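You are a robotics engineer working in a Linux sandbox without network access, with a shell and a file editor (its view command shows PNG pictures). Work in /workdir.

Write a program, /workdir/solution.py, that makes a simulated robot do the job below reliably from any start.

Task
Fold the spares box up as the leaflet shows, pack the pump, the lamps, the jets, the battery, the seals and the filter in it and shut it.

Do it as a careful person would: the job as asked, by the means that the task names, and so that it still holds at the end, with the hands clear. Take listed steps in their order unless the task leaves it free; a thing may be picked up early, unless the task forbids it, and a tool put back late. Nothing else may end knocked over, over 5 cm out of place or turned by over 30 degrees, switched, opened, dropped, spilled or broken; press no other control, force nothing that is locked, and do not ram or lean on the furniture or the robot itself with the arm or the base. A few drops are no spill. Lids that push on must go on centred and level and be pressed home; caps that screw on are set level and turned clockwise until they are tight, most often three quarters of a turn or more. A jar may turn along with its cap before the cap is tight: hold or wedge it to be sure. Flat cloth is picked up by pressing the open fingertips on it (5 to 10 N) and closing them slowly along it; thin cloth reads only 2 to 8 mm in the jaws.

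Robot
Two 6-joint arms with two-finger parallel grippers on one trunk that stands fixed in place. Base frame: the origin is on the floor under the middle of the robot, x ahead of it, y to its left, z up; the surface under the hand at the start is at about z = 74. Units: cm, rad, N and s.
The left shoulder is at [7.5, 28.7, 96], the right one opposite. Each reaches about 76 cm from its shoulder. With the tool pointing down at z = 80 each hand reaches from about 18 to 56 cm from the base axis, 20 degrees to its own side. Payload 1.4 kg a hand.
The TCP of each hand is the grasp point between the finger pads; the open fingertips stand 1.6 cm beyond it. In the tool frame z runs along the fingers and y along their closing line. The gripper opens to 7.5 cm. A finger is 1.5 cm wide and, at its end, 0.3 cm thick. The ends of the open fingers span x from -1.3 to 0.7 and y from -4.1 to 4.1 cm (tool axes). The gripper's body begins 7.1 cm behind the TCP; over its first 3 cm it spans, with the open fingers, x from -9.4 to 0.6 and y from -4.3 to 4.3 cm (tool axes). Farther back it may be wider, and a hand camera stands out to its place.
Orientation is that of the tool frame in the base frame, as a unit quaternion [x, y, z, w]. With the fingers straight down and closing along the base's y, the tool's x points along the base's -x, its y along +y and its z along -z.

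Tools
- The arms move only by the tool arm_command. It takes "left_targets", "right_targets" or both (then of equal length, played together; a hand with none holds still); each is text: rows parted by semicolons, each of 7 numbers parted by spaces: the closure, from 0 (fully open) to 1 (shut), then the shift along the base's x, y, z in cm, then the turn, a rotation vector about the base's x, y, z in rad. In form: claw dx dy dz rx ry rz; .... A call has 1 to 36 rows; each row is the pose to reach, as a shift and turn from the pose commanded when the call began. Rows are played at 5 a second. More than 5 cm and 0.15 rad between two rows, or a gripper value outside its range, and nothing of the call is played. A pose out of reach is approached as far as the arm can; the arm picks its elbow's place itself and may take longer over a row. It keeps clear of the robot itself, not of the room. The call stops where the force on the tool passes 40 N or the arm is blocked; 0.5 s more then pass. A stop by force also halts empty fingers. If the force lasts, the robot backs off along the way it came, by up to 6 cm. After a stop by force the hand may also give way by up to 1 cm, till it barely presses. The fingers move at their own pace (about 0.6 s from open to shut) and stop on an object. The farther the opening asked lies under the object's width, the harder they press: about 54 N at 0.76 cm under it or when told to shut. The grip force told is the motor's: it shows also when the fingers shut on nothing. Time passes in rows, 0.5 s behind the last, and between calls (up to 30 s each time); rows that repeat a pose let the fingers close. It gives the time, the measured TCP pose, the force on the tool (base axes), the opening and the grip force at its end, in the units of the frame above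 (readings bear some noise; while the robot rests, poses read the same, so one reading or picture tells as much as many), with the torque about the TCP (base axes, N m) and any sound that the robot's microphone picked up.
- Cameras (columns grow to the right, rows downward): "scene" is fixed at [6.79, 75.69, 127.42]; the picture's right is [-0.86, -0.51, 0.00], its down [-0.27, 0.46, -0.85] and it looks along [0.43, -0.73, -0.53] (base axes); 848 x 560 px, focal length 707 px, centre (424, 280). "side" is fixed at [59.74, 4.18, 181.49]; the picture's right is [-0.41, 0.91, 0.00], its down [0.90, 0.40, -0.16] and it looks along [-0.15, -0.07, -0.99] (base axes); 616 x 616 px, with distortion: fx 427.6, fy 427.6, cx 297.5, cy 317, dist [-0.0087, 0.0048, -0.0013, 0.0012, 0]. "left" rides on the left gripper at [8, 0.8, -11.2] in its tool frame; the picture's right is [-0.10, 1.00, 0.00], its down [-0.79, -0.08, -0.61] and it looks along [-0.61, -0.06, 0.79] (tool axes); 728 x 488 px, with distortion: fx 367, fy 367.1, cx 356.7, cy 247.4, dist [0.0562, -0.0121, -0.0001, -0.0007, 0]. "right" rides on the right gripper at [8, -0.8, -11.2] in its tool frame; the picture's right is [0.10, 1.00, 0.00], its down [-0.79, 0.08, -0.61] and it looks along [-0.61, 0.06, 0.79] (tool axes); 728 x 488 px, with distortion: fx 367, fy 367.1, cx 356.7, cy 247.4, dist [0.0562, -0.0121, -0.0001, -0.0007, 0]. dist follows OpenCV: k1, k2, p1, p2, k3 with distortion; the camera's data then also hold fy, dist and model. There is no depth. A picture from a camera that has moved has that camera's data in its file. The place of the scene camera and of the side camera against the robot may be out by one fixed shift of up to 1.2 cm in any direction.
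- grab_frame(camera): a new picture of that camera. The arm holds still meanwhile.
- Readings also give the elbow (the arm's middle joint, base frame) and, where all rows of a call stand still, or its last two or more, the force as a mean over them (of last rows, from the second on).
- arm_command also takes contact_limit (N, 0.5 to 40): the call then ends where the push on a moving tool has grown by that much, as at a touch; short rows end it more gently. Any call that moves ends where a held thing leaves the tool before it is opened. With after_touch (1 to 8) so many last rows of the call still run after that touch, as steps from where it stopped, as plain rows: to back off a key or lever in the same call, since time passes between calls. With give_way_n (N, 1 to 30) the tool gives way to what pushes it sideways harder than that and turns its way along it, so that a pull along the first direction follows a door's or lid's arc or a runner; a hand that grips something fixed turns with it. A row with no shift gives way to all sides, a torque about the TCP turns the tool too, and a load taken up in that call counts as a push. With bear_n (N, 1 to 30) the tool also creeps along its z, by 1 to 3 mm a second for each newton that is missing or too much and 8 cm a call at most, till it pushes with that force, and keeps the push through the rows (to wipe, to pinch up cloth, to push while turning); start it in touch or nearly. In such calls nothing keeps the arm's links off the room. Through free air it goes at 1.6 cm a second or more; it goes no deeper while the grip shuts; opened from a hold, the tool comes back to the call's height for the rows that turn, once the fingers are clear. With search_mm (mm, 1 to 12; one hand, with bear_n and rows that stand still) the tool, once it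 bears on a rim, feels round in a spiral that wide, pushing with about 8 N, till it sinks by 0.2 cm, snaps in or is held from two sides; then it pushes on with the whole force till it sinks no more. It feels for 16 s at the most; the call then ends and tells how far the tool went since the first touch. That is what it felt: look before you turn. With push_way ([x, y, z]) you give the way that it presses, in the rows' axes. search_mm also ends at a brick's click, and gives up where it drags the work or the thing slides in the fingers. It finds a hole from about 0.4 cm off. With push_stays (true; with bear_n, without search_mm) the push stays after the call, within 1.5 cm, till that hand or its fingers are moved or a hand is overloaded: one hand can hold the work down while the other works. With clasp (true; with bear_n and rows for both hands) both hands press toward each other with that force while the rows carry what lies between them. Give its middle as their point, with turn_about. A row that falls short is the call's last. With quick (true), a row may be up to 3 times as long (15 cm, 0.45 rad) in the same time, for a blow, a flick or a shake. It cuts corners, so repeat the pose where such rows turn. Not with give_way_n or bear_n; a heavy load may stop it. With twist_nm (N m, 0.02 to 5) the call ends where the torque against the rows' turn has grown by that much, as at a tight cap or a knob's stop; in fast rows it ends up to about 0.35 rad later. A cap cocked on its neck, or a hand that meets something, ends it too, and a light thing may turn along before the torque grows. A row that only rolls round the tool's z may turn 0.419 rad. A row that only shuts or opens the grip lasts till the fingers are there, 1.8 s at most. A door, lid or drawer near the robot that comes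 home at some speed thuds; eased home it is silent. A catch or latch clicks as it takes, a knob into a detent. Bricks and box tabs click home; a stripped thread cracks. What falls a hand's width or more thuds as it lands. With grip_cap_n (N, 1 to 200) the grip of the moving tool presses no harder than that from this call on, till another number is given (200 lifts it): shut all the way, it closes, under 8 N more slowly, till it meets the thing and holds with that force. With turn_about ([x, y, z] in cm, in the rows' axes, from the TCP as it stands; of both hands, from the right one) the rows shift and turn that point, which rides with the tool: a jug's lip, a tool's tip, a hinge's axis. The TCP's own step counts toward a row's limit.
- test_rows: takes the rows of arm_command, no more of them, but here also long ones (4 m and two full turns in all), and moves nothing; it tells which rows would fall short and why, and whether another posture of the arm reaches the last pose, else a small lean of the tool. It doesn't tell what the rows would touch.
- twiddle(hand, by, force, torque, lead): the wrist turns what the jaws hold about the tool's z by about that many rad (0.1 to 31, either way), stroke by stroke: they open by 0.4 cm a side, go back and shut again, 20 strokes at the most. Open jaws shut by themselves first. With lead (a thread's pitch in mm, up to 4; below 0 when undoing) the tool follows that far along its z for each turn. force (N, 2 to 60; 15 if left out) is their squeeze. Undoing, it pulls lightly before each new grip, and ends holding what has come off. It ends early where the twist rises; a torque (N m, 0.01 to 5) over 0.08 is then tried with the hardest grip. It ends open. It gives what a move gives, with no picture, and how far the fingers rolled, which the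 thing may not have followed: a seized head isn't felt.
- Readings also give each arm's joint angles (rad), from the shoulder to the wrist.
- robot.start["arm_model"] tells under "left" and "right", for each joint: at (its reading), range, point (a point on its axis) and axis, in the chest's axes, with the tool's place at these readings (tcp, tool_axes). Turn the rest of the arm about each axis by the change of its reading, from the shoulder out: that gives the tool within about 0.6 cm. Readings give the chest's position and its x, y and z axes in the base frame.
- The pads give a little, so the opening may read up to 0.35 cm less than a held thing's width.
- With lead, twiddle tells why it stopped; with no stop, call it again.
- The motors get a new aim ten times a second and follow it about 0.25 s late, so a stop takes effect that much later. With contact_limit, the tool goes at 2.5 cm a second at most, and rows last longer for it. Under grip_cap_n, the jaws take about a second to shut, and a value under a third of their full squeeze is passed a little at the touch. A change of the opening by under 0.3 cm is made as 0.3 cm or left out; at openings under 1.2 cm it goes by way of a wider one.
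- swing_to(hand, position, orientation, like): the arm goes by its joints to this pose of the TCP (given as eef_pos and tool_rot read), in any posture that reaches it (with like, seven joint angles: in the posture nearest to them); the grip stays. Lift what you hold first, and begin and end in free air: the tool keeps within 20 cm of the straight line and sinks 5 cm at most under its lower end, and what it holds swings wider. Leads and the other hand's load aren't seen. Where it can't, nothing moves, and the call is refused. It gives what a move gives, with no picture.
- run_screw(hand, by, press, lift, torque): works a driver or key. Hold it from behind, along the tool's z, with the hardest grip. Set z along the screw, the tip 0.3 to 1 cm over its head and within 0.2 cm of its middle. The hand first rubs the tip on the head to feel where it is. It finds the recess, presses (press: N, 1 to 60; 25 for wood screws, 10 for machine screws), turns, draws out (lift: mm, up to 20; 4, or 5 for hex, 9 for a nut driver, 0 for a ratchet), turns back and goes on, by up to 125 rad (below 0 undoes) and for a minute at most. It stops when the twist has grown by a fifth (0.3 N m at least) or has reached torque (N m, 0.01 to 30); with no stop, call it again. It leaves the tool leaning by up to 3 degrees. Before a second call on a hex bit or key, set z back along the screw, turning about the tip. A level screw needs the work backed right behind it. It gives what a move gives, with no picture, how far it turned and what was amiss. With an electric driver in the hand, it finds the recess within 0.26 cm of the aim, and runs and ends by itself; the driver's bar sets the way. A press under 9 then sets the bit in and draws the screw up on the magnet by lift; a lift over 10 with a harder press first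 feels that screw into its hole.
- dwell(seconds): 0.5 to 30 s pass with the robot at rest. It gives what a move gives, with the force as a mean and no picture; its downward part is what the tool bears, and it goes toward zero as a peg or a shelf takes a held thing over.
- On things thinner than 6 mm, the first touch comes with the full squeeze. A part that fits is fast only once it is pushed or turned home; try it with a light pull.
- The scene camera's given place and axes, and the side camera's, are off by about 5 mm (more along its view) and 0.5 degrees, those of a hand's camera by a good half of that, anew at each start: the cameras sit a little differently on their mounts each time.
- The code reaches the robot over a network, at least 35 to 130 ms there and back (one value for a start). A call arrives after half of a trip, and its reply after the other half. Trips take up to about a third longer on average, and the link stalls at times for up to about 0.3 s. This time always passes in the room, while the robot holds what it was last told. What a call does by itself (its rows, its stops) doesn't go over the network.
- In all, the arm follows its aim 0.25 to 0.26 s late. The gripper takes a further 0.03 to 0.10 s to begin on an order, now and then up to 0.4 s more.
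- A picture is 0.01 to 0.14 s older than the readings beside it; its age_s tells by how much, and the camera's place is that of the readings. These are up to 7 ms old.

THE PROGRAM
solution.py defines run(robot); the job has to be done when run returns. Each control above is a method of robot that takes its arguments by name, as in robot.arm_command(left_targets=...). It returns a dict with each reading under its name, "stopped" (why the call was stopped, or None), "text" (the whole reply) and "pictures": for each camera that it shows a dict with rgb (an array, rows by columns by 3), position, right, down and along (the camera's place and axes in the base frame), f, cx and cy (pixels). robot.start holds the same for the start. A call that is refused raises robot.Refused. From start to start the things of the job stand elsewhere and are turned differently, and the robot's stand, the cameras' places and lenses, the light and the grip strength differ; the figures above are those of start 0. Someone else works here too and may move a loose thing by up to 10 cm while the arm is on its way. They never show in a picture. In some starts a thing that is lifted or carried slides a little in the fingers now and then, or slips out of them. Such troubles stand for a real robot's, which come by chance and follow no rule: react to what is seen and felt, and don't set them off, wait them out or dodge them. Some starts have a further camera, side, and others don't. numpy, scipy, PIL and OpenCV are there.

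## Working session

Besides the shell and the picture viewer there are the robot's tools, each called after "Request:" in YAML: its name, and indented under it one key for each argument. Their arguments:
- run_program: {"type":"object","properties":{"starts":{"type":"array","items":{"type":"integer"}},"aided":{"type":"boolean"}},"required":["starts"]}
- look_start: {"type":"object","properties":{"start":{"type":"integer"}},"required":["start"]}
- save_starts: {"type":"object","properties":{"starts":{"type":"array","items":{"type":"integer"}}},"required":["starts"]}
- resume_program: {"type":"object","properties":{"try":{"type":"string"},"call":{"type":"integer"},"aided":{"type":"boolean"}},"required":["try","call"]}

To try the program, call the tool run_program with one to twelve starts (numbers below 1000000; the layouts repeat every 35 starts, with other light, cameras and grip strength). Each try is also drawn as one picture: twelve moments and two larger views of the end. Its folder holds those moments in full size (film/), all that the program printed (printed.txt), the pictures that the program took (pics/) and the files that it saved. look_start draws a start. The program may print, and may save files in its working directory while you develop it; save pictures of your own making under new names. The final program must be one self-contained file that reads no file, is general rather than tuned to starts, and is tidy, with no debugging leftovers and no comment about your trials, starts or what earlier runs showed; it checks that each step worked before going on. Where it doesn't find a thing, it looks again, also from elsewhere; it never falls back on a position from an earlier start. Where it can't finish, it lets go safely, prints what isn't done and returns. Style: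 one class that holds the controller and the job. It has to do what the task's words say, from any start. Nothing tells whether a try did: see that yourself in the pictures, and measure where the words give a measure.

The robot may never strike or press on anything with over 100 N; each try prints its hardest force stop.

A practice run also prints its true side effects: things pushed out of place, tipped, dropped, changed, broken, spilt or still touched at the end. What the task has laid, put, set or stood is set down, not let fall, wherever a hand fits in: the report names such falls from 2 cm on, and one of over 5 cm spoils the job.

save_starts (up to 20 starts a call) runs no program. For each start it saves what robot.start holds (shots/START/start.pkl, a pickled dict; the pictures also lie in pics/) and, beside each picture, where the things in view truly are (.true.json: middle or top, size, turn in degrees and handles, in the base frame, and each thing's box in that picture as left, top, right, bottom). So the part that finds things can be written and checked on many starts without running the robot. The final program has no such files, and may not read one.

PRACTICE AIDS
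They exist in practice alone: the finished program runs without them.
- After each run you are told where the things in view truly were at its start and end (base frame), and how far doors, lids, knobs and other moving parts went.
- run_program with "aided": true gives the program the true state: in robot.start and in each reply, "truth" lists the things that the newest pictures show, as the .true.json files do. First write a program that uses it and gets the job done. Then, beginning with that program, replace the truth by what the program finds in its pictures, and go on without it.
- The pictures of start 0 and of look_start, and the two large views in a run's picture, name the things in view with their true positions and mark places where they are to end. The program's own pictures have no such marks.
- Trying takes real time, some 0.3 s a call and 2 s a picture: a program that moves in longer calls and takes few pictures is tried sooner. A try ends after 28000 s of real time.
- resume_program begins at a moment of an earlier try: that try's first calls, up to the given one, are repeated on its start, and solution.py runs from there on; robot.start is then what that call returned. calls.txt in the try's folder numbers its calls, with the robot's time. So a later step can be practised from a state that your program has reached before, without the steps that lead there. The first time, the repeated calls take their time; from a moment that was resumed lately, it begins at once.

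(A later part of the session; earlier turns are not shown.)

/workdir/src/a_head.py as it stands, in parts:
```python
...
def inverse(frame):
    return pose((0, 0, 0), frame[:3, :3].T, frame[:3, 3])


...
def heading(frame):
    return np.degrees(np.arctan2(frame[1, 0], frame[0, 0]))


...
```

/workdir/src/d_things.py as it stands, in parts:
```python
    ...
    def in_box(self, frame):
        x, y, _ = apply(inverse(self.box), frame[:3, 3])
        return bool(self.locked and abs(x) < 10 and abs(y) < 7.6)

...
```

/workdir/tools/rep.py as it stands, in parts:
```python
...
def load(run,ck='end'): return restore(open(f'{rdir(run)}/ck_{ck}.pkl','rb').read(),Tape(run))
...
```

```bash
cd /workdir && cat src/d_things.py src/g_job.py; ls runs/132_start110 | head -50
```

```text
    # ---------------------------------------------------------------- the table and the cartons in pictures

    def laid_flat(self, view, grid):
        """The logarithm of a picture's colours at the points of a grid, and which of them it shows."""
        pixels = project(view, grid).astype(np.float32)
        seen = (cv2.remap(view["clear"], pixels, None, cv2.INTER_LINEAR) > 0.99) & (apply(inverse(view["pose"]), grid)[..., 2] > 1)
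        return np.log(cv2.remap(view["rgb"], pixels, None, cv2.INTER_LINEAR) + 6), seen

    def find_table(self, views):
        """The table's front edge and its two ends: the first straight lines on the way out from the blank."""
        xs, ys = np.arange(14, 60, 0.4), np.arange(-72, 72, 0.4)
        steps = [[], []]
        for view in views:
            colour, seen = self.laid_flat(view, table_grid(xs, ys, TABLE))
            seen &= cv2.dilate((colour[..., 0] - colour[..., 2] > 0.2).astype(np.uint8), np.ones((5, 5))) == 0
            for axis in (0, 1):
                step = np.linalg.norm(np.roll(colour, 1, axis) - np.roll(colour, -1, axis), axis=2)
                step = cv2.dilate(step, np.ones((3, 1) if axis == 0 else (1, 3)))
                steps[axis].append(np.where(np.roll(seen, 2, axis) & np.roll(seen, -2, axis), step > 0.13, np.nan))

        def first(places, marks):
            count = np.isfinite(marks).sum(0)
            ends = np.flatnonzero((count < 15) | (np.nansum(marks, 0) > 0.55 * count))
            return places[ends[0] if len(ends) else -1]

        near = xs < self.box[0, 3] + 5
        front = first(xs[near][::-1], np.hstack(steps[0]).T[np.tile(abs(ys) < 50, len(views))][:, near][:, ::-1])
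        marks = np.vstack([step[xs > front + 2] for step in steps[1]])
        blank = self.obstacles()[:, 1]
        right, left = ys < min(-35, blank.min() - 3), ys > max(35, blank.max() + 3)
        return front - 0.7, first(ys[right][::-1], marks[:, right][:, ::-1]), first(ys[left], marks[:, left])

    def shades(self, view):
        """A picture laid flat over the table: a grid, what of it is seen, and its colour and brightness against the table's."""
        front, right, left = self.table
        ys = np.arange(min(right, left - TABLE_LENGTH) - 1, max(left, right + TABLE_LENGTH) + 1, 0.16)
        grid = table_grid(np.arange(front, 86, 0.16), ys, TABLE + 1.5)
        colour, seen = self.laid_flat(view, grid)
        chroma, level = colour[..., ::2] - colour[..., 1:2], colour.mean(2)
        grey = seen & (np.linalg.norm(chroma, axis=2) < 0.2)
        grey &= abs(level - np.percentile(level[grey], 35)) < 0.3 if grey.sum() > 100 else True
        white, usual = (np.median(chroma[grey], 0), np.median(level[grey])) if grey.sum() > 100 else (0, level.mean())
        weight, total = (cv2.blur(cv2.blur((grey * x).astype(np.float32), (75, 75)), (75, 75)) for x in (1, level - usual))
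        near = seen & (np.linalg.norm(grid - self.box[:3, 3], axis=2) < 30) & bool(self.locked)
        seen[near] = ~self.covered(panel_frames(self.box, self.folds), view["pose"][:3, 3], grid[near], 0.3)[0]
        return {"grid": grid, "seen": seen, "chroma": chroma - white, "level": level - usual - total / (weight + 0.02)}

    def patches(self, view, name):
        """The patches of a carton's colour over the table: their points, and which of these border on something hidden."""
        hue, strength = CARTONS[name][1], np.linalg.norm(view["chroma"], axis=2)
        if hue is None:
            # On the table it is told by its brightness; in the shade of the box it is the only grey thing.
            boxed = (abs(apply(inverse(self.box), view["grid"])[..., :2]) < (9.3, 7.6)).all(2) & bool(self.locked)
            mask = (strength < 0.17) & (view["level"] > np.where(boxed, -0.4, 0.36))
        else:
            mask = (view["chroma"] @ unit(hue) > 0.972 * strength) & (strength > 0.38 * np.linalg.norm(hue) - 0.06)
        mask = (mask & view["seen"]).astype(np.uint8)
        lettering = cv2.morphologyEx(mask, cv2.MORPH_CLOSE, np.ones((9, 9))) & (strength < 0.25)
        mask = cv2.morphologyEx(mask | lettering, cv2.MORPH_CLOSE, np.ones((5, 5)))
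        count, labels, stats, _ = cv2.connectedComponentsWithStats(cv2.morphologyEx(mask, cv2.MORPH_OPEN, np.ones((4, 4))))
        cut = cv2.dilate((~view["seen"]).astype(np.uint8), np.ones((7, 7))) > 0
        return [(view["grid"][labels == k], cut[labels == k]) for k in range(1, count) if 3.5 < stats[k, 4] * 0.16 ** 2 < 70]

    def fit_carton(self, view, name, points, cut, size):
        """The pose of a carton of this size whose outline fits a patch, and the misfit."""
        eye, corners = view["pose"][:3, 3], block(size)
        angles = np.arange(32) * np.pi / 16
        ways = np.array([np.cos(angles), np.sin(angles), 0 * angles])
        whole = ~cut[(points @ ways).argmax(0)]
        reach = (points @ ways).max(0) + 0.05

        def placed(x):
            frame = pose((*x[:2], TABLE), rot("z", x[2]))
            return shifted(frame, (0, 0, CARD * self.in_box(frame)))

        def misses(x):
            rays = apply(placed(x), corners) - eye
            extent = (eye + rays * (points[0, 2] - eye[2]) / rays[:, 2:]) @ ways
            top, outer = extent[1::2].max(0), extent.max(0)
            likely = top if CARTONS[name][1] is None else outer
            miss = reach - np.clip(reach, top, outer) + 0.25 * (reach - likely)
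            return np.where(whole, miss, np.maximum(miss, 0))

        fits = [least_squares(misses, np.r_[points.mean(0)[:2], yaw], loss="soft_l1", f_scale=0.15, x_scale=(1, 1, 25), max_nfev=15)
                for yaw in (0, 45, 90, 135)]
        best = min(fits, key=lambda fit: fit.cost)
        return placed(best.x), np.sqrt(np.mean(best.fun ** 2)) + 0.5 * (1 - whole.mean())

    def spot(self, view, name):
        """A carton as one view shows it, lying flat or on its edge, or None."""
        length, width, height = CARTONS[name][0]
        found = []
        for points, cut in self.patches(view, name):
            for size, odd in (((length, width, height), 0.0), ((length, height, width), 0.15)):
                frame, misfit = self.fit_carton(view, name, points, cut, size)
                found.append({"pose": frame, "size": size, "misfit": misfit + odd})
                if misfit < 0.2 or misfit > 1.5:
                    break
        best = min(found, key=lambda carton: carton["misfit"], default=None)
        return best if best and best["misfit"] < 0.7 else None

    def in_box(self, frame):
        x, y, _ = apply(inverse(self.box), frame[:3, 3])
        return bool(self.locked and abs(x) < 10 and abs(y) < 7.6)

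    def note_cartons(self, views, names=CARTONS):
        """Take over where these views show the cartons best; tells which were seen."""
        doubts = {}
        for view in views:
            view = {**view, **self.shades(view)}
            for name in names:
                carton = self.spot(view, name)
                doubt = carton["misfit"] + np.linalg.norm(gap(view["pose"], carton["pose"])[:3]) / 300 if carton else np.inf
                if doubt < doubts.get(name, 0.65):
                    doubts[name], self.cartons[name] = doubt, carton
        return set(doubts)

    def look_inside(self, names):
        """Look down into the box from two places; tells which of these cartons were seen."""
        self.park("left")
        seen = set()
        for x in (-1, 5):
            if len(seen) < len(names):
                self.travel("right", self.box @ pose((x, -1, 13), rot("y", -8) @ DOWN), 0)
                seen |= self.note_cartons(self.look("right")[:1], [name for name in names if name not in seen])
        return seen

    def search(self, name):
        """Look for a carton in the box, then with the fixed cameras, then with each hand's from several places."""
        if self.locked and self.look_inside([name]):
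            return
        for hand in HANDS:
            self.park(hand)
        if self.note_cartons([self.view(camera) for camera in (*self.fixed, *HANDS)], [name]):
            return
        last = self.cartons[name]["pose"][1, 3] if name in self.cartons else 0
        for hand in HANDS if last > 0 else HANDS[::-1]:
            way = 1 if hand == "left" else -1
            for x, y, turn, lean in ((36, 46, 0, 0), (54, 44, 0, 25), (54, 20, -10, 30), (36, 16, -30, 0), (40, 34, -80, 0)):
                self.travel(hand, pose((x, way * y, TABLE + 22), rot("z", way * turn) @ rot("y", -lean) @ DOWN), 0)
                if self.note_cartons([self.view(hand)], [name]):
                    return self.park(hand)
            self.park(hand)
        raise Unfinished(f"the {name} isn't to be seen")

    # ---------------------------------------------------------------- the job

    def steps(self):
        """The job in the leaflet's order; the sides are named as the leaflet names them."""
        yield "finding the blank and the cartons", self.survey
        yield "making room on the table", self.clear_table
        sides = ((self.mirror, "right"), (-self.mirror, "left"))
        for side, word in sides:
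            yield f"the {word} side", partial(self.raise_flap, ("side", side))
            yield f"the {word} front ear", partial(self.fold_ear, ("front ear", side))
        yield "the front wall with its top and the inner wall", self.fold_front
        for side, word in sides:
            yield f"the {word} back ear", partial(self.fold_ear, ("back ear", side))
        for side, word in sides:
            yield f"the {word} wing", partial(self.raise_flap, ("wing", side))
        yield "the lid's flap", self.fold_flap
        yield "the back wall", self.raise_back
        for name in CARTONS:
            yield f"packing the {name}", partial(self.pack, name)
        yield "seeing that all is packed", self.check_packing
        yield "shutting the lid", self.shut_lid

    def withdraw(self):
        """Let go of the work and take both hands clear of it."""
        for hand in HANDS:
            try:
                self.park(hand)
            except (Unfinished, self.robot.Refused) as trouble:
                print(f"The {hand} hand stays where it is: {trouble}")

    def attempt(self, step):
        """Do a step; if it fails, stand back, look at the box afresh and do it once more."""
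        try:
            step()
        except Exception as trouble:
            print(f"Once more, since {trouble}.")
            self.withdraw()
            if self.table is not None:
                self.travel("right", self.overlook("right", 18), 0)
                self.look("right")
            step()

    def run(self):
        steps = self.steps()
        for title, step in steps:
            try:
                self.attempt(step)
            except Exception as trouble:
                print(f"Stopped: {trouble}. Not done: {'; '.join([title] + [title for title, _ in steps])}.")
                break
        else:
            print("The box is folded, packed and shut.")
        self.withdraw()
calls.txt
ck_0.pkl
ck_1.pkl
ck_10.pkl
ck_11.pkl
ck_12.pkl
ck_13.pkl
ck_14.pkl
ck_15.pkl
ck_16.pkl
ck_17.pkl
ck_18.pkl
ck_2.pkl
ck_3.pkl
ck_4.pkl
ck_5.pkl
ck_6.pkl
ck_7.pkl
ck_8.pkl
ck_9.pkl
ck_end.pkl
dbg.txt
film
film.png
pics
printed.txt
shots.pkl
solution.py
```

```bash
cd /workdir && cat src/b_arm.py | sed -n 1,329p
```

```text
class SparesBoxJob:
    """The controller of both arms, their cameras, and the job."""

    def __init__(self, robot):
        self.robot = robot
        self.reading = robot.start
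        self.fixed = [name for name in ("scene", "side") if name in robot.start["pictures"]]
        self.mirror = 1
        self.model_arms()
        self.command = {hand: self.chain[hand]["tool"] for hand in HANDS}
        self.closure = {hand: 1 - self.width(hand) / OPENING for hand in HANDS}
        self.push = {hand: np.zeros(6) for hand in HANDS}
        self.arm_error = {hand: np.zeros(12) for hand in HANDS}
        self.lens_error = {name: np.eye(4) for name in (*HANDS, *self.fixed)}
        self.drift = {hand: np.eye(4) for hand in HANDS}
        self.box = np.eye(4)
        self.folds = dict.fromkeys(CREASES, 0.0)
        self.working = self.locked = ()
        self.watcher = None
        self.table = None
        self.cartons = {}
        self.clicks = 0

    # ---------------------------------------------------------------- the robot, and its mirror image

    def mirrored(self, frame):
        flip = np.diag([1, self.mirror, 1, 1.0])
        return flip @ frame @ flip

    def limb(self, name):
        """The robot's own name for a hand or a camera."""
        return name if self.mirror > 0 else OTHER.get(name, name)

    def swap_sides(self):
        """Go on in the mirror image of the room, in which the lid lies to the left."""
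        self.mirror = -1
        self.model_arms()
        self.command = {hand: self.mirrored(self.command[self.limb(hand)]) for hand in HANDS}
        self.closure = {hand: self.closure[self.limb(hand)] for hand in HANDS}
        self.box = self.mirrored(self.box) @ pose(rotation=rot("z", 180))

    def model_arms(self):
        start, flip = self.robot.start, np.array([1, self.mirror, 1])
        chest = pose(start["chest position"], rotation_of(start["chest axes"]))
        self.chain, self.mount = {}, {}
        for hand in HANDS:
            model = start["arm_model"][self.limb(hand)]
            axes = np.array(model["axis"])[JOINTS] @ chest[:3, :3].T * flip * self.mirror
            self.chain[hand] = {
                "at": np.array(model["at"])[JOINTS],
                "range": np.array(model["range"])[JOINTS],
                "points": apply(chest, np.array(model["point"])[JOINTS]) * flip,
                "axes": axes / np.linalg.norm(axes, axis=1)[:, None],
                "tool": self.mirrored(chest @ pose(model["tcp"], rotation_of(model["tool_axes"]))),
                "sense": 1 if self.limb(hand) == "right" else -1,
            }
            self.mount[hand] = inverse(self.chain[hand]["tool"]) @ self.camera_pose(start["pictures"][self.limb(hand)])

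    def joints(self, hand):
        return np.array(self.reading[self.limb(hand) + "_joint angles"])[JOINTS]

    def width(self, hand):
        return self.reading[self.limb(hand) + "_width"]

    def take(self, reading):
        self.reading = reading
        self.clicks += reading["text"].count("click")

    def rest(self, seconds):
        self.take(self.robot.dwell(seconds=seconds))

    # ---------------------------------------------------------------- kinematics

    def forward(self, hand, joints):
        """The tool's pose, and a point and the axis of each joint."""
        chain, frame, points, axes = self.chain[hand], np.eye(4), [], []
        for point, axis, angle in zip(chain["points"], chain["axes"], joints - chain["at"]):
            points.append(apply(frame, point))
            axes.append(frame[:3, :3] @ axis)
            frame = frame @ pose(point, spin(axis * angle), point)
        return frame @ chain["tool"], np.array(points), np.array(axes)

    def solve(self, hand, target, joints, error=0.0, limits=None):
        """Joint angles that come nearest to a pose, and by how much they miss it."""
        weights, (low, high) = np.array([1, 1, 1, 20, 20, 20.0]), limits or self.chain[hand]["range"].T
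        for _ in range(40):
            tool, points, axes = self.forward(hand, joints + error)
            miss = gap(target, tool) * weights
            if np.linalg.norm(miss) < 2e-3:
                break
            slope = np.vstack([np.cross(axes, tool[:3, 3] - points).T, axes.T]) * weights[:, None]
            for _ in range(3):
                step = np.linalg.solve(slope.T @ slope + 0.5 * np.eye(6), slope.T @ miss)
                barred = ((joints <= low) & (step < 0)) | ((joints >= high) & (step > 0))
                if not barred.any():
                    break
                slope *= ~barred
            before = joints
            joints = np.clip(joints + step / max(1.0, abs(step).max() / 0.3), low, high)
            if abs(joints - before).max() < 1e-4:
                break
        return joints, np.linalg.norm(miss)

    def joint_error(self, hand, joints):
        """How far the links stand from the motors' readings: a fixed offset and a sag under their weight."""
        error = self.arm_error[hand]
        tool, points, axes = self.forward(hand, joints)
        masses = np.array([points[2], points[3], apply(tool, (-4, 0, -12))])
        result = error[:6].copy()
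        for k in (1, 2, 3):
            result[k] += error[5 + k] * np.cross(masses[k - 1:] - points[k], (0, 0, -0.01)).sum(0) @ axes[k]
        return result

    def footing(self, hand):
        """How far a whole arm stands from its given place: a fixed shift, and what the last look has added."""
        return self.drift[hand] @ pose(self.arm_error[hand][9:])

    def real(self, hand, joints=None):
        """Where the tool truly is at these readings."""
        joints = self.joints(hand) if joints is None else joints
        return self.footing(hand) @ self.forward(hand, joints + self.joint_error(hand, joints))[0]

    def aim(self, hand):
        """Where the tool would truly be if it kept to its command."""
        joints = commanded = self.solve(hand, self.command[hand], self.joints(hand))[0]
        for _ in range(4):
            joints = commanded - self.lean(hand, joints, self.push[hand])
        return self.real(hand, joints)

    def lean(self, hand, joints, force):
        """How far the joints give way under a force that the fingertips exert."""
        tool, points, axes = self.forward(hand, joints)
        return ((np.cross(apply(tool, TIP) - points, force[:3]) + force[3:]) * axes).sum(1) / STIFFNESS

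    def bearable(self, hand, joints, force):
        """As much of a force as the arm can exert before it trails its command so far that it counts as blocked."""
        trail = gap(self.forward(hand, joints + self.lean(hand, joints, force))[0], self.forward(hand, joints)[0])
        return force / max(1.0, np.linalg.norm(trail[:3]) / 9.0)

    def motor_angles(self, hand, target, joints, spare=0.01):
        """Readings that bring the tool truly nearest to target, with spare left to each joint's ends, and their miss."""
        low, high = self.chain[hand]["range"].T
        limits = np.maximum(low + spare, (-9, -9, 0.36 + 3 * spare, -9, -9, -9)), high - spare
        for _ in range(2):
            joints, miss = self.solve(hand, inverse(self.footing(hand)) @ target, joints, self.joint_error(hand, joints), limits)
            if miss > 6:
                break
        return joints, miss

    def posture(self, hand, target, spare=0.01):
        return self.motor_angles(hand, target, np.array([0.3 * self.chain[hand]["sense"], 0.7, 1.4, 0.8, 1.57, 0.0]), spare)

    def reaches(self, hand, target, room=0.6):
        """Whether the arm can take up a pose, clear of the chest and with so much room under the lumps that stand for the gripper."""
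        body = apply(target, BODY)
        if ((body[:, 0] < 17.8) & (abs(body[:, 1]) < 42) & (body[:, 2] > 82.5) & (body[:, 2] < 94)).any():
            return False
        return apply(target, HOUSING)[:, 2].min() > TABLE + room and self.posture(hand, target, 0.045)[1] < 0.05

    def bearing(self, hand, point):
        """The direction in which an arm reaches out to a point."""
        x, y = (np.asarray(point) - self.chain[hand]["points"][0])[:2]
        return np.degrees(np.arctan2(y, x))

    def hover(self, hand, target, rise):
        """The pose so much higher, or None: leaning, turned, drawn in or moved off the chest as far as the arm's reach asks."""
        tip = apply(target, TIP) + (0, 0, rise)
        outward = rot("z", self.bearing(hand, tip))[:, 0]
        leans = (0, 4, 8, 12, 17, 23, 30, 40, -8, -16)
        options = [(turn, lean, -back * outward) for turn in (0, 8, -8) for lean in leans for back in (0, 0.2 * rise)]
        options += [(0, lean, (ahead, 0, 0)) for ahead in (1, 2, 3, 4.5) if ahead < 0.65 * rise for lean in (0, -8, 8)]
        for turn, lean, shift in options:
            rotation = spin(np.radians(lean) * np.cross(outward, (0, 0, 1))) @ rot("z", turn) @ target[:3, :3]
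            if self.reaches(hand, pose(tip + shift, rotation, TIP)):
                return pose(tip + shift, rotation, TIP)
        return None

    def above(self, hand, target, rise, spare=0.0):
        for extra in (spare, spare / 2, 0) if spare else (0,):
            result = self.hover(hand, target, max(rise + extra, 0))
            if result is not None:
                return result
        raise Unfinished(f"the {hand} hand can't get above {np.round(target[:3, 3])}")

    # ---------------------------------------------------------------- motion

    def rows(self, hand, path, step, elbow_pace=np.inf):
        """Commands and closures along a path of true poses.

        A number in the path sets the closure. A pose may be paired with a force that the fingertips
        are to exert there: the soft joints are then aimed that much beyond it. In one row the elbow
        turns by no more than elbow_pace times its bend: a nearly straight arm sways when it is hurried."""
        here, closure, push = self.aim(hand), self.closure[hand], self.push[hand]
        joints = self.solve(hand, self.command[hand], self.joints(hand))[0]
        joints = joints - self.lean(hand, joints, push)
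        rows, command = [], self.command[hand]
        for entry in path:
            if np.isscalar(entry):
                closure = entry
                continue
            target, force = (entry[0], np.r_[entry[1], 0, 0, 0][:6]) if isinstance(entry, tuple) else (entry, np.zeros(6))
            change = np.linalg.norm((force - push) / (1, 1, 1, 24, 24, 24))
            way = self.way(hand, here, joints, target, step, change)
            elbow = np.maximum([angles[2] for angles in (joints, *way)], 0.4)
            for k, joints in enumerate(way, 1):
                exerted = self.bearable(hand, joints, push + k / len(way) * (force - push))
                last, command = command, self.forward(hand, joints + self.lean(hand, joints, exerted))[0]
                lengths = np.linalg.norm(gap(command, last).reshape(2, 3), axis=1) / (4.9, 0.148)
                count = 1 + int(max(*lengths, abs(np.log(elbow[k] / elbow[k - 1])) / elbow_pace))
                rows += [(blend(last, command, part / count), closure, exerted) for part in range(1, count + 1)]
            here, push = target, force
        if not rows or np.isscalar(path[-1]):
            rows += [(command, closure, push)] * 2
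        return rows

    def way(self, hand, here, joints, target, step, change):
        """Joint angles row by row: along the straight line where the arm can follow it, else by the joints, but no lower."""
        def shares(shift, turn):
            count = int(np.ceil(max(1, (shift + 0.25 * change) / step, turn / min(0.125, 0.06 * step) + change / 4)))
            return np.arange(1, count + 1) / count

        straight = [joints]
        for share in shares(*np.linalg.norm(gap(target, here).reshape(2, 3), axis=1)):
            step_angles, miss = self.motor_angles(hand, blend(here, target, share), straight[-1])
            straight.append(step_angles)
            if miss > 1.0:
                break
        else:
            return straight[1:]
        goal, miss = self.posture(hand, target)
        if miss > 4.0:
            raise Unfinished(f"the {hand} hand can't reach {np.round(target[:3, 3])}")
        poses = [self.forward(hand, joints + share * (goal - joints))[0] for share in np.linspace(0, 1, 11)]
        pace = 10 * np.max([np.linalg.norm(gap(a, b).reshape(2, 3), axis=1) for a, b in zip(poses, poses[1:])], 0)
        heights, result = [apply(self.real(hand, angles), TIP)[2] for angles in (joints, goal)], []
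        for share in shares(*pace):
            angles = joints + share * (goal - joints)
            tool = self.real(hand, angles)
            sag = np.interp(share, (0, 1), heights) - apply(tool, TIP)[2]
            result.append(self.motor_angles(hand, shifted(tool, (0, 0, sag)), angles)[0] if sag > 0.1 else angles)
        return result

    def play(self, rows, **options):
        """Play rows of one hand or both; tells whether they were stopped."""
        length = max(map(len, rows.values()))
        rows = {hand: part + part[-1:] * (length - len(part)) for hand, part in rows.items()}
        for first in range(0, length, 36):
            texts = {}
            for hand, part in rows.items():
                start = self.mirrored(self.command[hand])
                texts[self.limb(hand) + "_targets"] = ";".join(
                    " ".join(f"{value:.4f}" for value in (np.clip(closure, 0, 1), *gap(self.mirrored(target), start)))
                    for target, closure, _ in part[first:first + 36])
            self.take(self.robot.arm_command(**texts, **options))
            self.watcher = None
            for hand, part in rows.items():
                self.command[hand], self.closure[hand], self.push[hand] = part[first:first + 36][-1]
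            for hand in HANDS:
                if self.reading["stopped"] or self.limb(hand) + " hand out of reach" in self.reading["text"]:
                    self.command[hand], self.push[hand] = self.forward(hand, self.joints(hand))[0], np.zeros(6)
            if self.reading["stopped"]:
                return True
        return False

    def take_stock(self, hand):
        """In free air the tool comes to rest at its command, unless a stop has changed that unnoticed."""
        def astray():
            return np.linalg.norm(gap(self.command[hand], self.forward(hand, self.joints(hand))[0]) * (1, 1, 1, 15, 15, 15))

        if astray() > 0.6:
            self.rest(1)
        if astray() > 0.9:
            self.command[hand] = self.forward(hand, self.joints(hand))[0]

    def move(self, hand, *path, step=3.5, **options):
        return self.play({hand: self.rows(hand, path, step, 0.11)}, **options)

    def move_both(self, paths, step=3.5, **options):
        return self.play({hand: self.rows(hand, path, step) for hand, path in paths.items()}, **options)

    def obstacles(self, but=None):
        """Points on the box and on the cartons."""
        points = [apply(frame, FACES[name]) for name, frame in panel_frames(self.box, self.folds).items()]
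        return np.vstack(points + [apply(carton["pose"], block(carton["size"], 0.8))
                                   for name, carton in self.cartons.items() if name != but])

    def travel(self, hand, target, closure, *then, lowest=8.0):
        """Go to target over the top of everything on the way; fingers that are to open let go first."""
        if self.closure[hand] == 1 > closure:
            self.release(hand, self.aim(hand))
        here = self.aim(hand)
        if np.linalg.norm(gap(here, target) * (1, 1, 0, 6, 6, 6)) < 3:
            return self.move(hand, closure, target, *then)
        start, end, points = apply(here, TIP), apply(target, TIP), self.obstacles()
        way = (end - start)[:2]
        share = np.clip((points - start)[:, :2] @ way / (way @ way + 1e-6), 0, 1)
        near = np.linalg.norm((points - start)[:, :2] - share[:, None] * way, axis=1) < 13
        top = points[near, 2].max(initial=0)
        level = max(TABLE + lowest, top + 3.0)
        # The raised lid is given more room, as far as the arm's reach allows.
        spare = 2.5 * (top > TABLE + 10)
        out, over = ([self.above(hand, place, level - tip[2], spare)] * 2 if tip[2] < level + spare - 0.5 else []
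                     for place, tip in ((here, start), (target, end)))
        unload = [here] if self.push[hand].any() else []
        return self.move(hand, *unload, *out, closure, *over, target, *then)

    def home(self, hand):
        return pose((30, 30 if hand == "left" else -30, TABLE + 26), DOWN)

    def park(self, hand):
        if np.linalg.norm(gap(self.aim(hand), self.home(hand))[:3]) > 3:
            self.travel(hand, self.home(hand), 0, lowest=12)
            self.take_stock(hand)

    def settle(self, hand, target, tolerance=0.15, axes=(1, 1, 1)):
        """Make up for the joints' friction until the fingertips are at target."""
        for _ in range(3):
            miss = (apply(target, TIP) - apply(self.real(hand), TIP)) * axes
            if np.linalg.norm(miss) < tolerance or np.linalg.norm(miss) > 1.5:
                break
            self.move(hand, shifted(self.aim(hand), miss))

    def lower(self, hand, target, height):
        """Come to rest right over target, then go straight down to it."""
        over = self.above(hand, target, height)
        self.settle(hand, over, axes=(1, 1, 0))
        return self.move(hand, shifted(target, gap(self.aim(hand), over)[:3] * (1, 1, 0)), step=1.2)
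```

```bash
cd /workdir && cat > tmp/p1.py <<'EOF'
import sys
sys.path.insert(0,'/workdir/tools')
from rep import *
import time
for ck in (15,16,17,18,'end'):
    s=load('132.110',ck)
    print(ck,'box',s.box[:2,3],heading(s.box),'back',s.folds['back'],'lid',s.folds['lid'], 'table', s.table)
    for n,c in s.cartons.items():
        p=inverse(s.box)@c['pose']
        print('   ',n,c['size'],'world',c['pose'][:2,3],round(heading(c['pose'])),'box',p[:2,3],round(heading(p)),s.in_box(c['pose']))
EOF
python3 tmp/p1.py
```

```text
15 box [43.85 -6.26] 9.483089256612288 back 40.53125950431656 lid -1.0885661218767948 table (np.float64(28.100000000000012), np.float64(-71.6), np.float64(64.80000000000194))
    battery (7.0, 2.2, 2.0) world [ 57.46 -27.85] 148 box [  9.87 -23.54] 139 False
    seals (4.4, 3.4, 1.7) world [ 53.97 -40.37] 105 box [  4.36 -35.31] 96 False
    filter (4.6, 2.4, 2.1) world [ 70.53 -23.49] 2 box [ 23.48 -21.39] -7 False
    jets (5.2, 2.6, 1.8) world [34.13 43.01] -155 box [-1.47 50.2 ] -165 False
    pump (5.0, 3.6, 2.0) world [38.58 -2.24] -169 box [-4.53  4.83] -179 True
    lamps (5.6, 4.0, 1.7) world [45.79 -2.22] 98 box [2.58 3.66] 88 True
16 box [38.87 -0.19] -5.138321971430168 back 39.39748753403835 lid -0.6792704226384507 table (np.float64(28.100000000000012), np.float64(-71.6), np.float64(64.80000000000194))
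    battery (7.0, 2.2, 2.0) world [ 57.46 -27.85] 148 box [ 20.99 -25.89] 153 False
    seals (4.4, 3.4, 1.7) world [ 53.97 -40.37] 105 box [ 18.63 -38.67] 110 False
    filter (4.6, 2.4, 2.1) world [ 70.53 -23.49] 2 box [ 33.62 -20.37] 8 False
    pump (5.0, 3.6, 2.0) world [34.79  5.03] 176 box [-4.53  4.83] -179 True
    lamps (5.6, 4.0, 1.7) world [41.77  3.22] 83 box [2.58 3.66] 88 True
    jets (5.2, 2.6, 1.8) world [44.7 -3. ] 87 box [ 6.06 -2.27] 92 True
17 box [38.86 -0.16] -5.0956331691461045 back 39.294552599585685 lid -0.5891192528854964 table (np.float64(28.100000000000012), np.float64(-71.6), np.float64(64.80000000000194))
    seals (4.4, 3.4, 1.7) world [ 53.97 -40.37] 105 box [ 18.62 -38.71] 110 False
    filter (4.6, 2.4, 2.1) world [ 70.53 -23.49] 2 box [ 33.62 -20.42] 8 False
    pump (5.0, 3.6, 2.0) world [34.77  5.06] 176 box [-4.53  4.83] -179 True
    lamps (5.6, 4.0, 1.7) world [41.76  3.25] 83 box [2.58 3.66] 88 True
    jets (5.2, 2.6, 1.8) world [44.69 -2.96] 87 box [ 6.06 -2.27] 92 True
    battery (7.0, 2.2, 2.0) world [33.67 -1.37] 85 box [-5.06 -1.66] 90 True
18 box [38.9  -0.25] -5.1290138951863575 back 39.12099864079136 lid -0.3688472171020158 table (np.float64(28.100000000000012), np.float64(-71.6), np.float64(64.80000000000194))
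    filter (4.6, 2.4, 2.1) world [ 70.53 -23.49] 2 box [ 33.59 -20.31] 8 False
    pump (5.0, 3.6, 2.0) world [34.81  4.97] 176 box [-4.53  4.83] -179 True
    lamps (5.6, 4.0, 1.7) world [41.8   3.16] 83 box [2.58 3.66] 88 True
    jets (5.2, 2.6, 1.8) world [44.72 -3.06] 87 box [ 6.06 -2.27] 92 True
    battery (7.0, 2.2, 2.0) world [33.71 -1.46] 85 box [-5.06 -1.66] 90 True
    seals (4.4, 3.4, 1.7) world [39.32 -3.35] 87 box [ 0.7  -3.04] 92 True
end box [38.85 -0.17] -5.143590905654476 back 39.35293402988564 lid -0.6963473114814754 table (np.float64(28.100000000000012), np.float64(-71.6), np.float64(64.80000000000194))
    pump (5.0, 3.6, 2.0) world [34.77  5.05] 176 box [-4.53  4.83] -179 True
    lamps (5.6, 4.0, 1.7) world [41.76  3.24] 83 box [2.58 3.66] 88 True
    jets (5.2, 2.6, 1.8) world [44.68 -2.98] 87 box [ 6.06 -2.27] 92 True
    battery (7.0, 2.2, 2.0) world [33.67 -1.37] 85 box [-5.06 -1.66] 90 True
    seals (4.4, 3.4, 1.7) world [39.28 -3.26] 87 box [ 0.7  -3.04] 92 True
    filter (4.6, 2.4, 2.1) world [ 48.03 -32.01] 177 box [ 12.   -30.89] -178 False
```

```bash
cd /workdir && cat tools/log.sh; tools/log.sh 132.110 13 220 | head -90
```

```text
#!/bin/bash
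# log.sh [NNN[.start]] [from-step] [width]
R=$(ls -d runs/*|tail -1)
if [ -n "$1" ]; then N=$(printf %03d $((10#${1%%.*}))); S='*'; [[ $1 == *.* ]] && S=${1##*.}; R=$(ls -d runs/${N}_start$S|head -1); fi
echo $R; grep -v "^ *[~^]*$" $R/dbg.txt | grep -v "^ *File\|^Traceback" | sed -E 's/ +/ /g' | sed -n "${2:+/^== $2 /,\$}p" | cut -c1-${3:-170}
runs/132_start110
== 13 packing the pump call 525 t 919
 528 see pump(43.2,43.2) m0.29 e(1.0,0.1,1)
 plan pump left lean 0 span 5.0 open 7.5 goal [34.46 5.64] in
 534 look l (39.0,0.3,-6) sh 0.57,0.64/134 dr -0.1,-0.1,-0.2 err 0.4,-0.2,-0.5 top=90(84) inner=90(96) 
 546 see pump(35.0,5.6) m0.08 e(0.6,-0.0,1)
== 14 packing the lamps call 546 t 955
 546 t=955 carry
 548 look r (39.0,0.4,-6) sh 0.95,0.84/173 dr 0.1,-0.3,-0.1 err 0.4,-0.1,-0.5 top=90(84) inner=90(96) 
 554 look r (43.7,-6.4,9) sh 0.98,0.92/168 dr 0.1,-0.1,0.0 err 0.3,-0.1,-0.1 top=90(83) inner=90(96) 
 MODE 1 box moved to [43.69 -6.38] 8.95
 559 see lamps(68.5,32.4) m0.08 e(0.3,0.1,1)
 plan lamps left lean 30 span 5.6 open 7.5 goal [40.58 4. ] in
 weak fit 0.22 76
 565 look l (43.8,-6.3,9) sh 0.36,0.70/270 dr -0.2,0.2,-0.2 err 0.4,0.0,0.5 
 581 see lamps(45.8,-2.2) m0.06 e(0.6,0.2,-1)
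== 15 packing the jets call 581 t 1011
 581 t=1011 carry
 583 look r (43.7,-6.4,9) sh 0.97,0.92/170 dr 0.0,-0.3,0.1 err 0.3,-0.1,0.1 top=90(83) inner=90(96) 
 590 look r (38.8,-0.1,-5) sh 0.95,0.82/168 dr 0.2,-0.3,-0.0 err 0.4,-0.1,-0.1 top=90(83) inner=90(96) 
 595 see jets(34.3,43.5) m0.10 e(0.6,0.5,-0)
 plan jets left lean 0 span 2.6 open 5.6 goal [34.1 42.9] 
 607 see jets(34.0,43.1) m0.08 e(0.4,0.5,-0)
 609 see jets(34.0,43.1) m0.08 e(0.4,0.5,0)
 plan jets left lean 0 span 2.6 open 5.6 goal [34.1 42.9] 
 621 see jets(34.2,43.1) m0.08 e(0.4,0.5,-1)
 623 see jets(34.3,43.2) m0.07 e(0.5,0.6,-1)
 plan jets left lean 0 span 2.6 open 5.6 goal [34.1 42.9] 
 634 see jets(34.3,43.2) m0.09 e(0.4,0.5,-1)
 636 see jets(34.4,43.2) m0.07 e(0.5,0.5,-0)
 plan jets left lean 10 span 2.6 open 5.6 goal [44.61 -3.55] in
 641 look l (38.9,-0.2,-5) sh 0.47,0.66/165 dr -0.2,-0.1,-0.3 err 0.5,-0.2,-0.1 top=90(83) inner=90(96) 
 653 see jets(44.7,-3.0) m0.18 e(0.5,-0.1,2)
== 16 packing the battery call 653 t 1104
 656 see battery(57.8,-28.0) m0.09 e(0.6,0.2,0)
 plan battery right lean 10 span 2.2 open 5.2 goal [33.51 -1.71] in
 662 look r (38.9,-0.2,-5) sh 0.82,0.73/155 dr 0.2,-0.2,-0.2 err 0.5,-0.2,-0.1 top=90(83) inner=90(96) 
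 672 see battery(33.7,-1.4) m0.09 e(0.7,0.1,1)
== 17 packing the seals call 672 t 1135
 675 see seals(54.2,-40.7) m0.07 e(0.6,-0.2,-1)
 plan seals right lean 0 span 3.4 open 6.4 goal [39.06 -3.49] in
 682 look r (38.9,-0.3,-5) sh 0.89,0.81/186 dr 0.2,0.4,-0.1 err 0.5,-0.3,-0.1 top=90(83) inner=90(96) 
 693 see seals(39.3,-3.3) m0.21 e(0.8,0.6,2)
== 18 packing the filter call 693 t 1161
 695 see filter(70.2,-23.0) m0.31 e(-0.2,0.6,-1)
 plan filter right lean 39 span 2.4 open 5.4 goal [ 48.1 -32.1] 
 708 see filter(48.9,-32.1) m0.30 e(0.1,0.7,1)
 710 see filter(49.1,-31.9) m0.06 e(0.3,0.9,0)
 plan filter right lean 0 span 2.4 open 5.4 goal [ 48.1 -32.1] 
 723 see filter(48.4,-32.0) m0.06 e(0.4,0.7,0)
 725 see filter(48.5,-31.8) m0.06 e(0.5,0.9,1)
 plan filter right lean 0 span 2.4 open 5.4 goal [ 48.1 -32.1] 
 737 see filter(48.6,-31.8) m0.06 e(0.5,0.7,0)
 739 see filter(48.6,-31.7) m0.05 e(0.5,0.8,0)
 plan filter right lean 0 span 2.4 open 5.4 goal [ 48.1 -32.1] 
 753 see filter(48.2,-32.1) m0.04 e(0.5,0.7,-1)
 755 see filter(48.2,-31.9) m0.05 e(0.5,0.9,-0)
 plan filter right lean 0 span 2.4 open 5.4 goal [ 48.1 -32.1] 
 765 see filter(48.0,-31.9) m0.06 e(0.4,0.7,0)
 768 see filter(48.0,-31.8) m0.06 e(0.4,0.8,0)
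 plan filter right lean 0 span 2.4 open 5.4 goal [ 48.1 -32.1] 
 782 see filter(48.1,-32.0) m0.05 e(0.4,0.7,-0)
 ! withdraw: the filter doesn't get into the box
 785 look r (38.9,-0.2,-5) sh 0.89,0.84/233 dr 0.2,-0.2,0.1 err 0.5,-0.2,-0.1 top=90(83) inner=90(96) 
 789 see filter(48.3,-32.7) m0.03 e(0.6,0.0,1)
 plan filter right lean 0 span 2.4 open 5.4 goal [ 48.1 -32.1] 
 800 see filter(48.2,-32.0) m0.04 e(0.7,0.1,1)
 802 see filter(48.2,-31.9) m0.04 e(0.7,0.2,-0)
 plan filter right lean 0 span 2.4 open 5.4 goal [ 48.1 -32.1] 
 815 see filter(47.8,-31.9) m0.04 e(0.6,0.1,-1)
 818 see filter(47.8,-31.8) m0.04 e(0.6,0.2,0)
 plan filter right lean 0 span 2.4 open 5.4 goal [ 48.1 -32.1] 
 830 see filter(48.5,-31.9) m0.04 e(0.7,-0.0,-1)
 833 see filter(48.5,-31.7) m0.04 e(0.7,0.2,-0)
 plan filter right lean 0 span 2.4 open 5.4 goal [ 48.1 -32.1] 
 845 see filter(48.2,-32.0) m0.05 e(0.7,-0.1,-1)
 848 see filter(48.2,-31.8) m0.06 e(0.7,0.1,-0)
 plan filter right lean 0 span 2.4 open 5.4 goal [ 48.1 -32.1] 
 862 see filter(48.3,-32.0) m0.05 e(0.7,0.0,-1)
 864 see filter(48.3,-31.8) m0.05 e(0.7,0.2,0)
 plan filter right lean 0 span 2.4 open 5.4 goal [ 48.1 -32.1] 
 876 see filter(48.0,-32.0) m0.05 e(0.6,-0.0,-0)
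 s.exp()
 s.attempt(step)
 step()
 super().pack(name)
 raise Unfinished(f"the {name} doesn't get into the box")
<run_path>.Unfinished: the filter doesn't get into the box
```

```bash
cd /workdir && cat src/z_dev.py; cat tools/sum.py
```

```text
# ======================================================================= development only
import pickle, base64, zlib, time, traceback, sys
np.set_printoptions(precision=2, suppress=True, linewidth=200)
_dbg = open("dbg.txt", "w")
def say(*a):
    print(*[round(float(x), 2) if isinstance(x, (float, np.floating)) else x for x in a], file=_dbg, flush=True)

KEYS = {"right side": ("side", 1), "left side": ("side", -1), "right front ear": ("front ear", 1), "left front ear": ("front ear", -1),
        "right back ear": ("back ear", 1), "left back ear": ("back ear", -1), "front wall": "front", "wall top": "top", "inner wall": "inner",
        "back wall": "back", "lid": "lid", "lid flap": "flap", "right lid wing": ("wing", 1), "left lid wing": ("wing", -1)}
def short(k):
    return k if isinstance(k, str) else {"side": "S", "front ear": "F", "back ear": "B", "wing": "W"}[k[0]] + "+-"[k[1] < 0]

class Spy:
    def __init__(s, robot, n=0):
        s._r, s.n, s.start, s.Refused, s.grabs, s.t = robot, n, robot.start, robot.Refused, 0, 0
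        s.truth = {t["name"]: t for t in robot.start.get("truth", [])}
        s.fresh = set(s.truth)
    def __getattr__(s, name):
        f = getattr(s._r, name)
        def call(**kw):
            s.n += 1
            try:
                r = f(**kw)
            except s.Refused as e:
                say("REFUSED", name, e); raise
            s.t = r.get("t", s.t)
            if name == "grab_frame":
                s.grabs += 1
                s.truth.update({t["name"]: t for t in r.get("truth", [])})
                s.fresh |= {t["name"] for t in r.get("truth", [])}
            else:
                s.fresh = set()
            for l in r["text"].split("\n"):
                if any(w in l for w in ("sound", "click", "hear", "thud", "short", "out of reach")): say("   !", s.n, l[:200])
            if r.get("stopped") and "contact_limit" not in kw: say("   ! stopped", s.n, s.where(), r["stopped"][:75].replace("the force on the tool passed its limit", "force").replace("stopped in ", ""), *[np.array(r[h + "_joint angles"])[JOINTS] for h in HANDS if h in r["stopped"][:40]])
            return r
        return call
    def where(s):
        f, names = sys._getframe(), []
        while f:
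            if f.f_code.co_name not in ("call", "where", "play", "move", "move_both", "logged"): names.append(f.f_code.co_name)
            f = f.f_back
        return "<".join(names[:3])

def traced(name):
    def logged(s, *a, **k):
        say(f" {s.robot.n} t={s.robot.t:.0f} {name}", *[short(x) for x in a if isinstance(x, (str, tuple)) and isinstance(x[0], str)])
        return getattr(SparesBoxJob, name)(s, *a, **k)
    return logged

class Dev(SparesBoxJob):
    SKIP = ("robot", "shots")
    def __init__(s, robot, state=None):
        s.done = 0
        if state is None:
            super().__init__(Spy(robot))
        else:
            d = pickle.loads(zlib.decompress(base64.b64decode(state)))
            s.robot = Spy(robot, d.pop("_n")); s.working = (); s.locked = (); s.__dict__.update(d)
            s.arm_error = {h: np.r_[e, np.zeros(12 - len(e))] for h, e in s.arm_error.items()}
            if s.done > 6:
                s.locked = [name for name in CREASES if _lineage(name)[-1] != "back" and name[0] != "back ear"]
                s.folds.update(dict.fromkeys(s.locked, 90.0))
        s.shots = []
    def state(s):
        d = {k: v for k, v in s.__dict__.items() if k not in s.SKIP}
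        d["reading"] = {k: v for k, v in s.reading.items() if k not in ("pictures", "truth")}
        d["_n"] = s.robot.n
        return pickle.dumps(d)
    def ck(s, name):
        open(f"ck_{name}.pkl", "wb").write(s.state())
    def true_box(s):
        b = s.robot.truth["spares box"]
        f = pose((*b["centre"][:2], TABLE), rot("z", b["yaw"]))
        return f if s.mirror > 0 else s.mirrored(f) @ pose(rotation=rot("z", 180))
    def true_folds(s, fresh=True):
        d = {KEYS[k[11:]]: t["now"] for k, t in s.robot.truth.items() if "now" in t and (k in s.robot.fresh or not fresh)}
        return {k if isinstance(k, str) else (k[0], k[1] * s.mirror): v for k, v in d.items()}
    def angles(s):
        return " ".join(f"{short(k)}={v:.0f}" for k, v in s.true_folds().items() if abs(v) > 0.5)
    def tell(s, hand, tag="", point=TIP):
        if tag.endswith("!"): s.pic(hand)
        back = inverse(s.box); at = apply(back @ s.real(hand), point)
        v = lambda a, d=1: ",".join(f"{x:.{d}f}" for x in a)
        say(f"    {s.robot.n}", tag, hand[0], v(at), "lag", v(apply(back @ s.aim(hand), point) - at),
            "F", v(back[:3, :3] @ (np.array(s.reading[s.limb(hand) + "_contact_force"]) * (1, s.mirror, 1)), 0), "w", s.width(hand), "|", s.angles())
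    verbose = ()
    def play(s, rows, **options):
        j0 = {hand: s.joints(hand) for hand in rows}
        r = super().play(rows, **options)
        f, names = sys._getframe(), []
        while f:
            if f.f_code.co_name not in ("play", "move", "move_both", "logged"): names.append((f.f_code.co_name, f.f_lineno))
            f = f.f_back
        if names[0][0] == "travel" and s.table is not None:
            pts = s.obstacles(); pts = pts[pts[:, 2] > TABLE + 3]
            for hand, part in rows.items():
                j = j0[hand]; tools = []
                for c, _, _ in part:
                    j = s.solve(hand, c, j)[0]; tools.append(s.real(hand, j))
                tips = np.array([apply(t, TIP) for t in tools])
                mid = [k for k in range(len(tools)) if min(np.linalg.norm((tips[k] - tips[e])[:2]) for e in (0, -1)) > 5]
                cl = [(clearance(tools[k], OPENING * (1 - part[k][1]), pts), k) for k in mid] if len(pts) else []
                if cl and min(cl)[0] < 1.8: say("   ! close", s.robot.n, hand, "<".join(n for n, _ in names[1:4]), round(min(cl)[0], 1), "at", apply(inverse(s.box), tips[min(cl)[1]]))
        if names[0][0] in s.verbose:
            s.pic(s.eye or list(rows)[0])
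            for hand in rows: s.tell(hand, "%s:%d" % names[0])
        return r
    eye = None
    def pic(s, camera):
        return s.robot.grab_frame(camera=s.limb(camera))
    def track(s, views, held=()):
        s.fit = super().track(views, held)
        if s.fit["share"] < 0.5: say("    weak fit", s.fit["share"], s.fit["hits"])
        return s.fit
    def look(s, hand, held=()):
        unsure = s.working
        shot = {"n": s.robot.n, "grab": s.robot.grabs, "call": ("look", hand, *unsure), "held": held, "state": s.state()}
        s.shots.append(shot); c = time.process_time()
        views = super().look(hand, held)
        line = f"  {shot['n']} look {hand[0]} ({s.box[0,3]:.1f},{s.box[1,3]:.1f},{heading(s.box):.0f}) sh {s.fit['first share']:.2f},{s.fit['share']:.2f}/{s.fit['hits']}"
        tip = apply(s.real(hand), TIP); d = tip - apply(inverse(s.drift[hand]), tip)
        line += f" dr {d[0]:.1f},{d[1]:.1f},{d[2]:.1f}"
        true = s.true_folds(); shot["true"] = true
        if "spares box" in s.robot.fresh:
            e = gap(s.box, s.true_box()); shot["true box"] = s.true_box()
            line += f" err {e[0]:.1f},{e[1]:.1f},{np.degrees(e[5]):.1f}"
        names = [k for k in CREASES if k in unsure or abs(true.get(k, s.folds[k]) - s.folds[k]) > 4 or (k in ("top", "inner") and "front" in unsure) or (k == "lid" and "back" in unsure)]
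        say(line, *[f"{short(k)}={s.folds[k]:.0f}" + (f"({true[k]:.0f})" if k in true else "") for k in names], f"cpu {time.process_time() - c:.1f}" * (time.process_time() - c > 4))
        return views
    def carton_error(s, name):
        c, t = s.cartons[name], s.robot.truth.get(name)
        text = f"{name}({c['pose'][0,3]:.1f},{c['pose'][1,3]:.1f}) m{c['misfit']:.2f}" + " edge" * (c["size"] != CARTONS[name][0])
        if t and name in s.robot.fresh:
            text += f" e({c['pose'][0,3] - t['centre'][0]:.1f},{c['pose'][1,3] - s.mirror * t['centre'][1]:.1f},{wrap(heading(c['pose']) - s.mirror * t['yaw'], 180):.0f})"
        return text
    def note_cartons(s, views, names=CARTONS):
        s.shots.append({"n": s.robot.n, "grab": s.robot.grabs - len(views), "call": ("note", [v["camera"] for v in views], list(names)), "state": s.state()})
        seen = super().note_cartons(views, names)
        say(f"  {s.robot.n} see", *[s.carton_error(n) if n in seen else n + "?" for n in names])
        return seen
    def calibrate(s, sightings):
        r = super().calibrate(sightings)
        say("  calib", len(sightings), "res", np.linalg.norm(r, axis=1).round(1), "lens", *[s.lens_error[h][:3, 3] for h in HANDS])
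        return r
    def find_table(s, views):
        r = super().find_table(views); say("  table", np.array(r), "mirror", s.mirror, "box", s.box[:2, 3], heading(s.box)); return r
    def close_in(s, name, into_box):
        p = super().close_in(name, into_box)
        say(f"  plan {name} {p['hand']} lean {np.degrees(np.arccos(min(1, -p['grip'][2, 2]))):.0f} span {p['span']:.1f} open {p['opening']:.1f} goal", p["goal"][:2, 3], "in" * s.in_box(p["goal"]))
        return p
    def steps(s):
        for k, (title, step) in enumerate(super().steps()):
            if k >= s.done:
                if k >= s.last: return
                s.done = k; s.ck(k); say(f"== {k} {title} call {s.robot.n} t {s.robot.t:.0f}")
                yield title, step
    last = 99
    def withdraw(s):
        if sys.exc_info()[1]: say("  ! withdraw:", sys.exc_info()[1])
        super().withdraw()
    def exp(s):
        for title, step in s.steps():
            s.attempt(step)
        s.done += 1; s.ck(s.done); say(f"== {s.done} end call {s.robot.n} t {s.robot.t:.0f}")
        if s.last == 99: s.withdraw()
for _n in ("pry", "bend", "tilt", "roll_front", "slide", "carry", "lift_lid", "push_back_up", "lower_lid", "search"):
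    setattr(Dev, _n, traced(_n))
"""sum.py NNN... : one line per step of a run"""
import sys,glob,re
A=sys.argv[1:] or [sorted(glob.glob('/workdir/runs/*'))[-1].split('/')[-1][:3]]
for R in [r for n in A for r in sorted(glob.glob('/workdir/runs/%03d_*'%int(n)))]:
    L=open(R+'/dbg.txt').read().split('\n'); print('#',R.split('/')[-1],end=' ')
    cur=None;out=[];e0=None
    for l in L:
        l=re.sub(' +',' ',l)
        m=re.match(r'== (\d+) (.*) call (\d+) t (\d+)',l)
        if m: out.append(f"| {m[1]}@{m[3]}:"); continue
        if l.startswith(' table'): out.append(re.sub(r'[\[\]]','',l.replace(' table ','T').replace('mirror ','m'))); continue
        m=re.match(r' \d+ t=\d+ (\w+)',l)
        if m: out.append({'pry':'p','crease':'c','bend':'b','tilt':'t','roll_front':'R','slide':'SL','carry':'cy','lift_lid':'L','push_back_up':'U','lower_lid':'D','search':'s?'}[m[1]]); continue
        if ' plan ' in l: out.append(l.split()[1][:2]+('' if l.strip().endswith('in') else '>T')); continue
        if '! stopped' in l and 'left the tool' not in l: out.append('[blk]' if 'blocked' in l else '[STOP]'); continue
        if 'out of reach' in l: out.append('[reach]'); continue
        if 'heard' in l: out.append('('+l.split('heard: ')[1].replace('click','k')[:30]+')'); continue
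        if 'weak fit' in l: out.append('w'); continue
        if 'REFUSED' in l or 'Unfinished:' in l or 'Error' in l: out.append('\n   '+l[:200]); continue
        if l.startswith('FINAL'): out.append('\n   '+l); continue
        m=re.search(r'look .* err (\S+),(\S+),(\S+)',l)
        if m:
            e0=e0 or (float(m[1]),float(m[2]))
            if max(abs(float(m[1])-e0[0]),abs(float(m[2])-e0[1]))>1.2 or abs(float(m[3]))>2.5: out.append('E!')
        if '! withdraw' in l: out.append('\n   '+l[:120]+'\n')
    print(' '.join(out))
```

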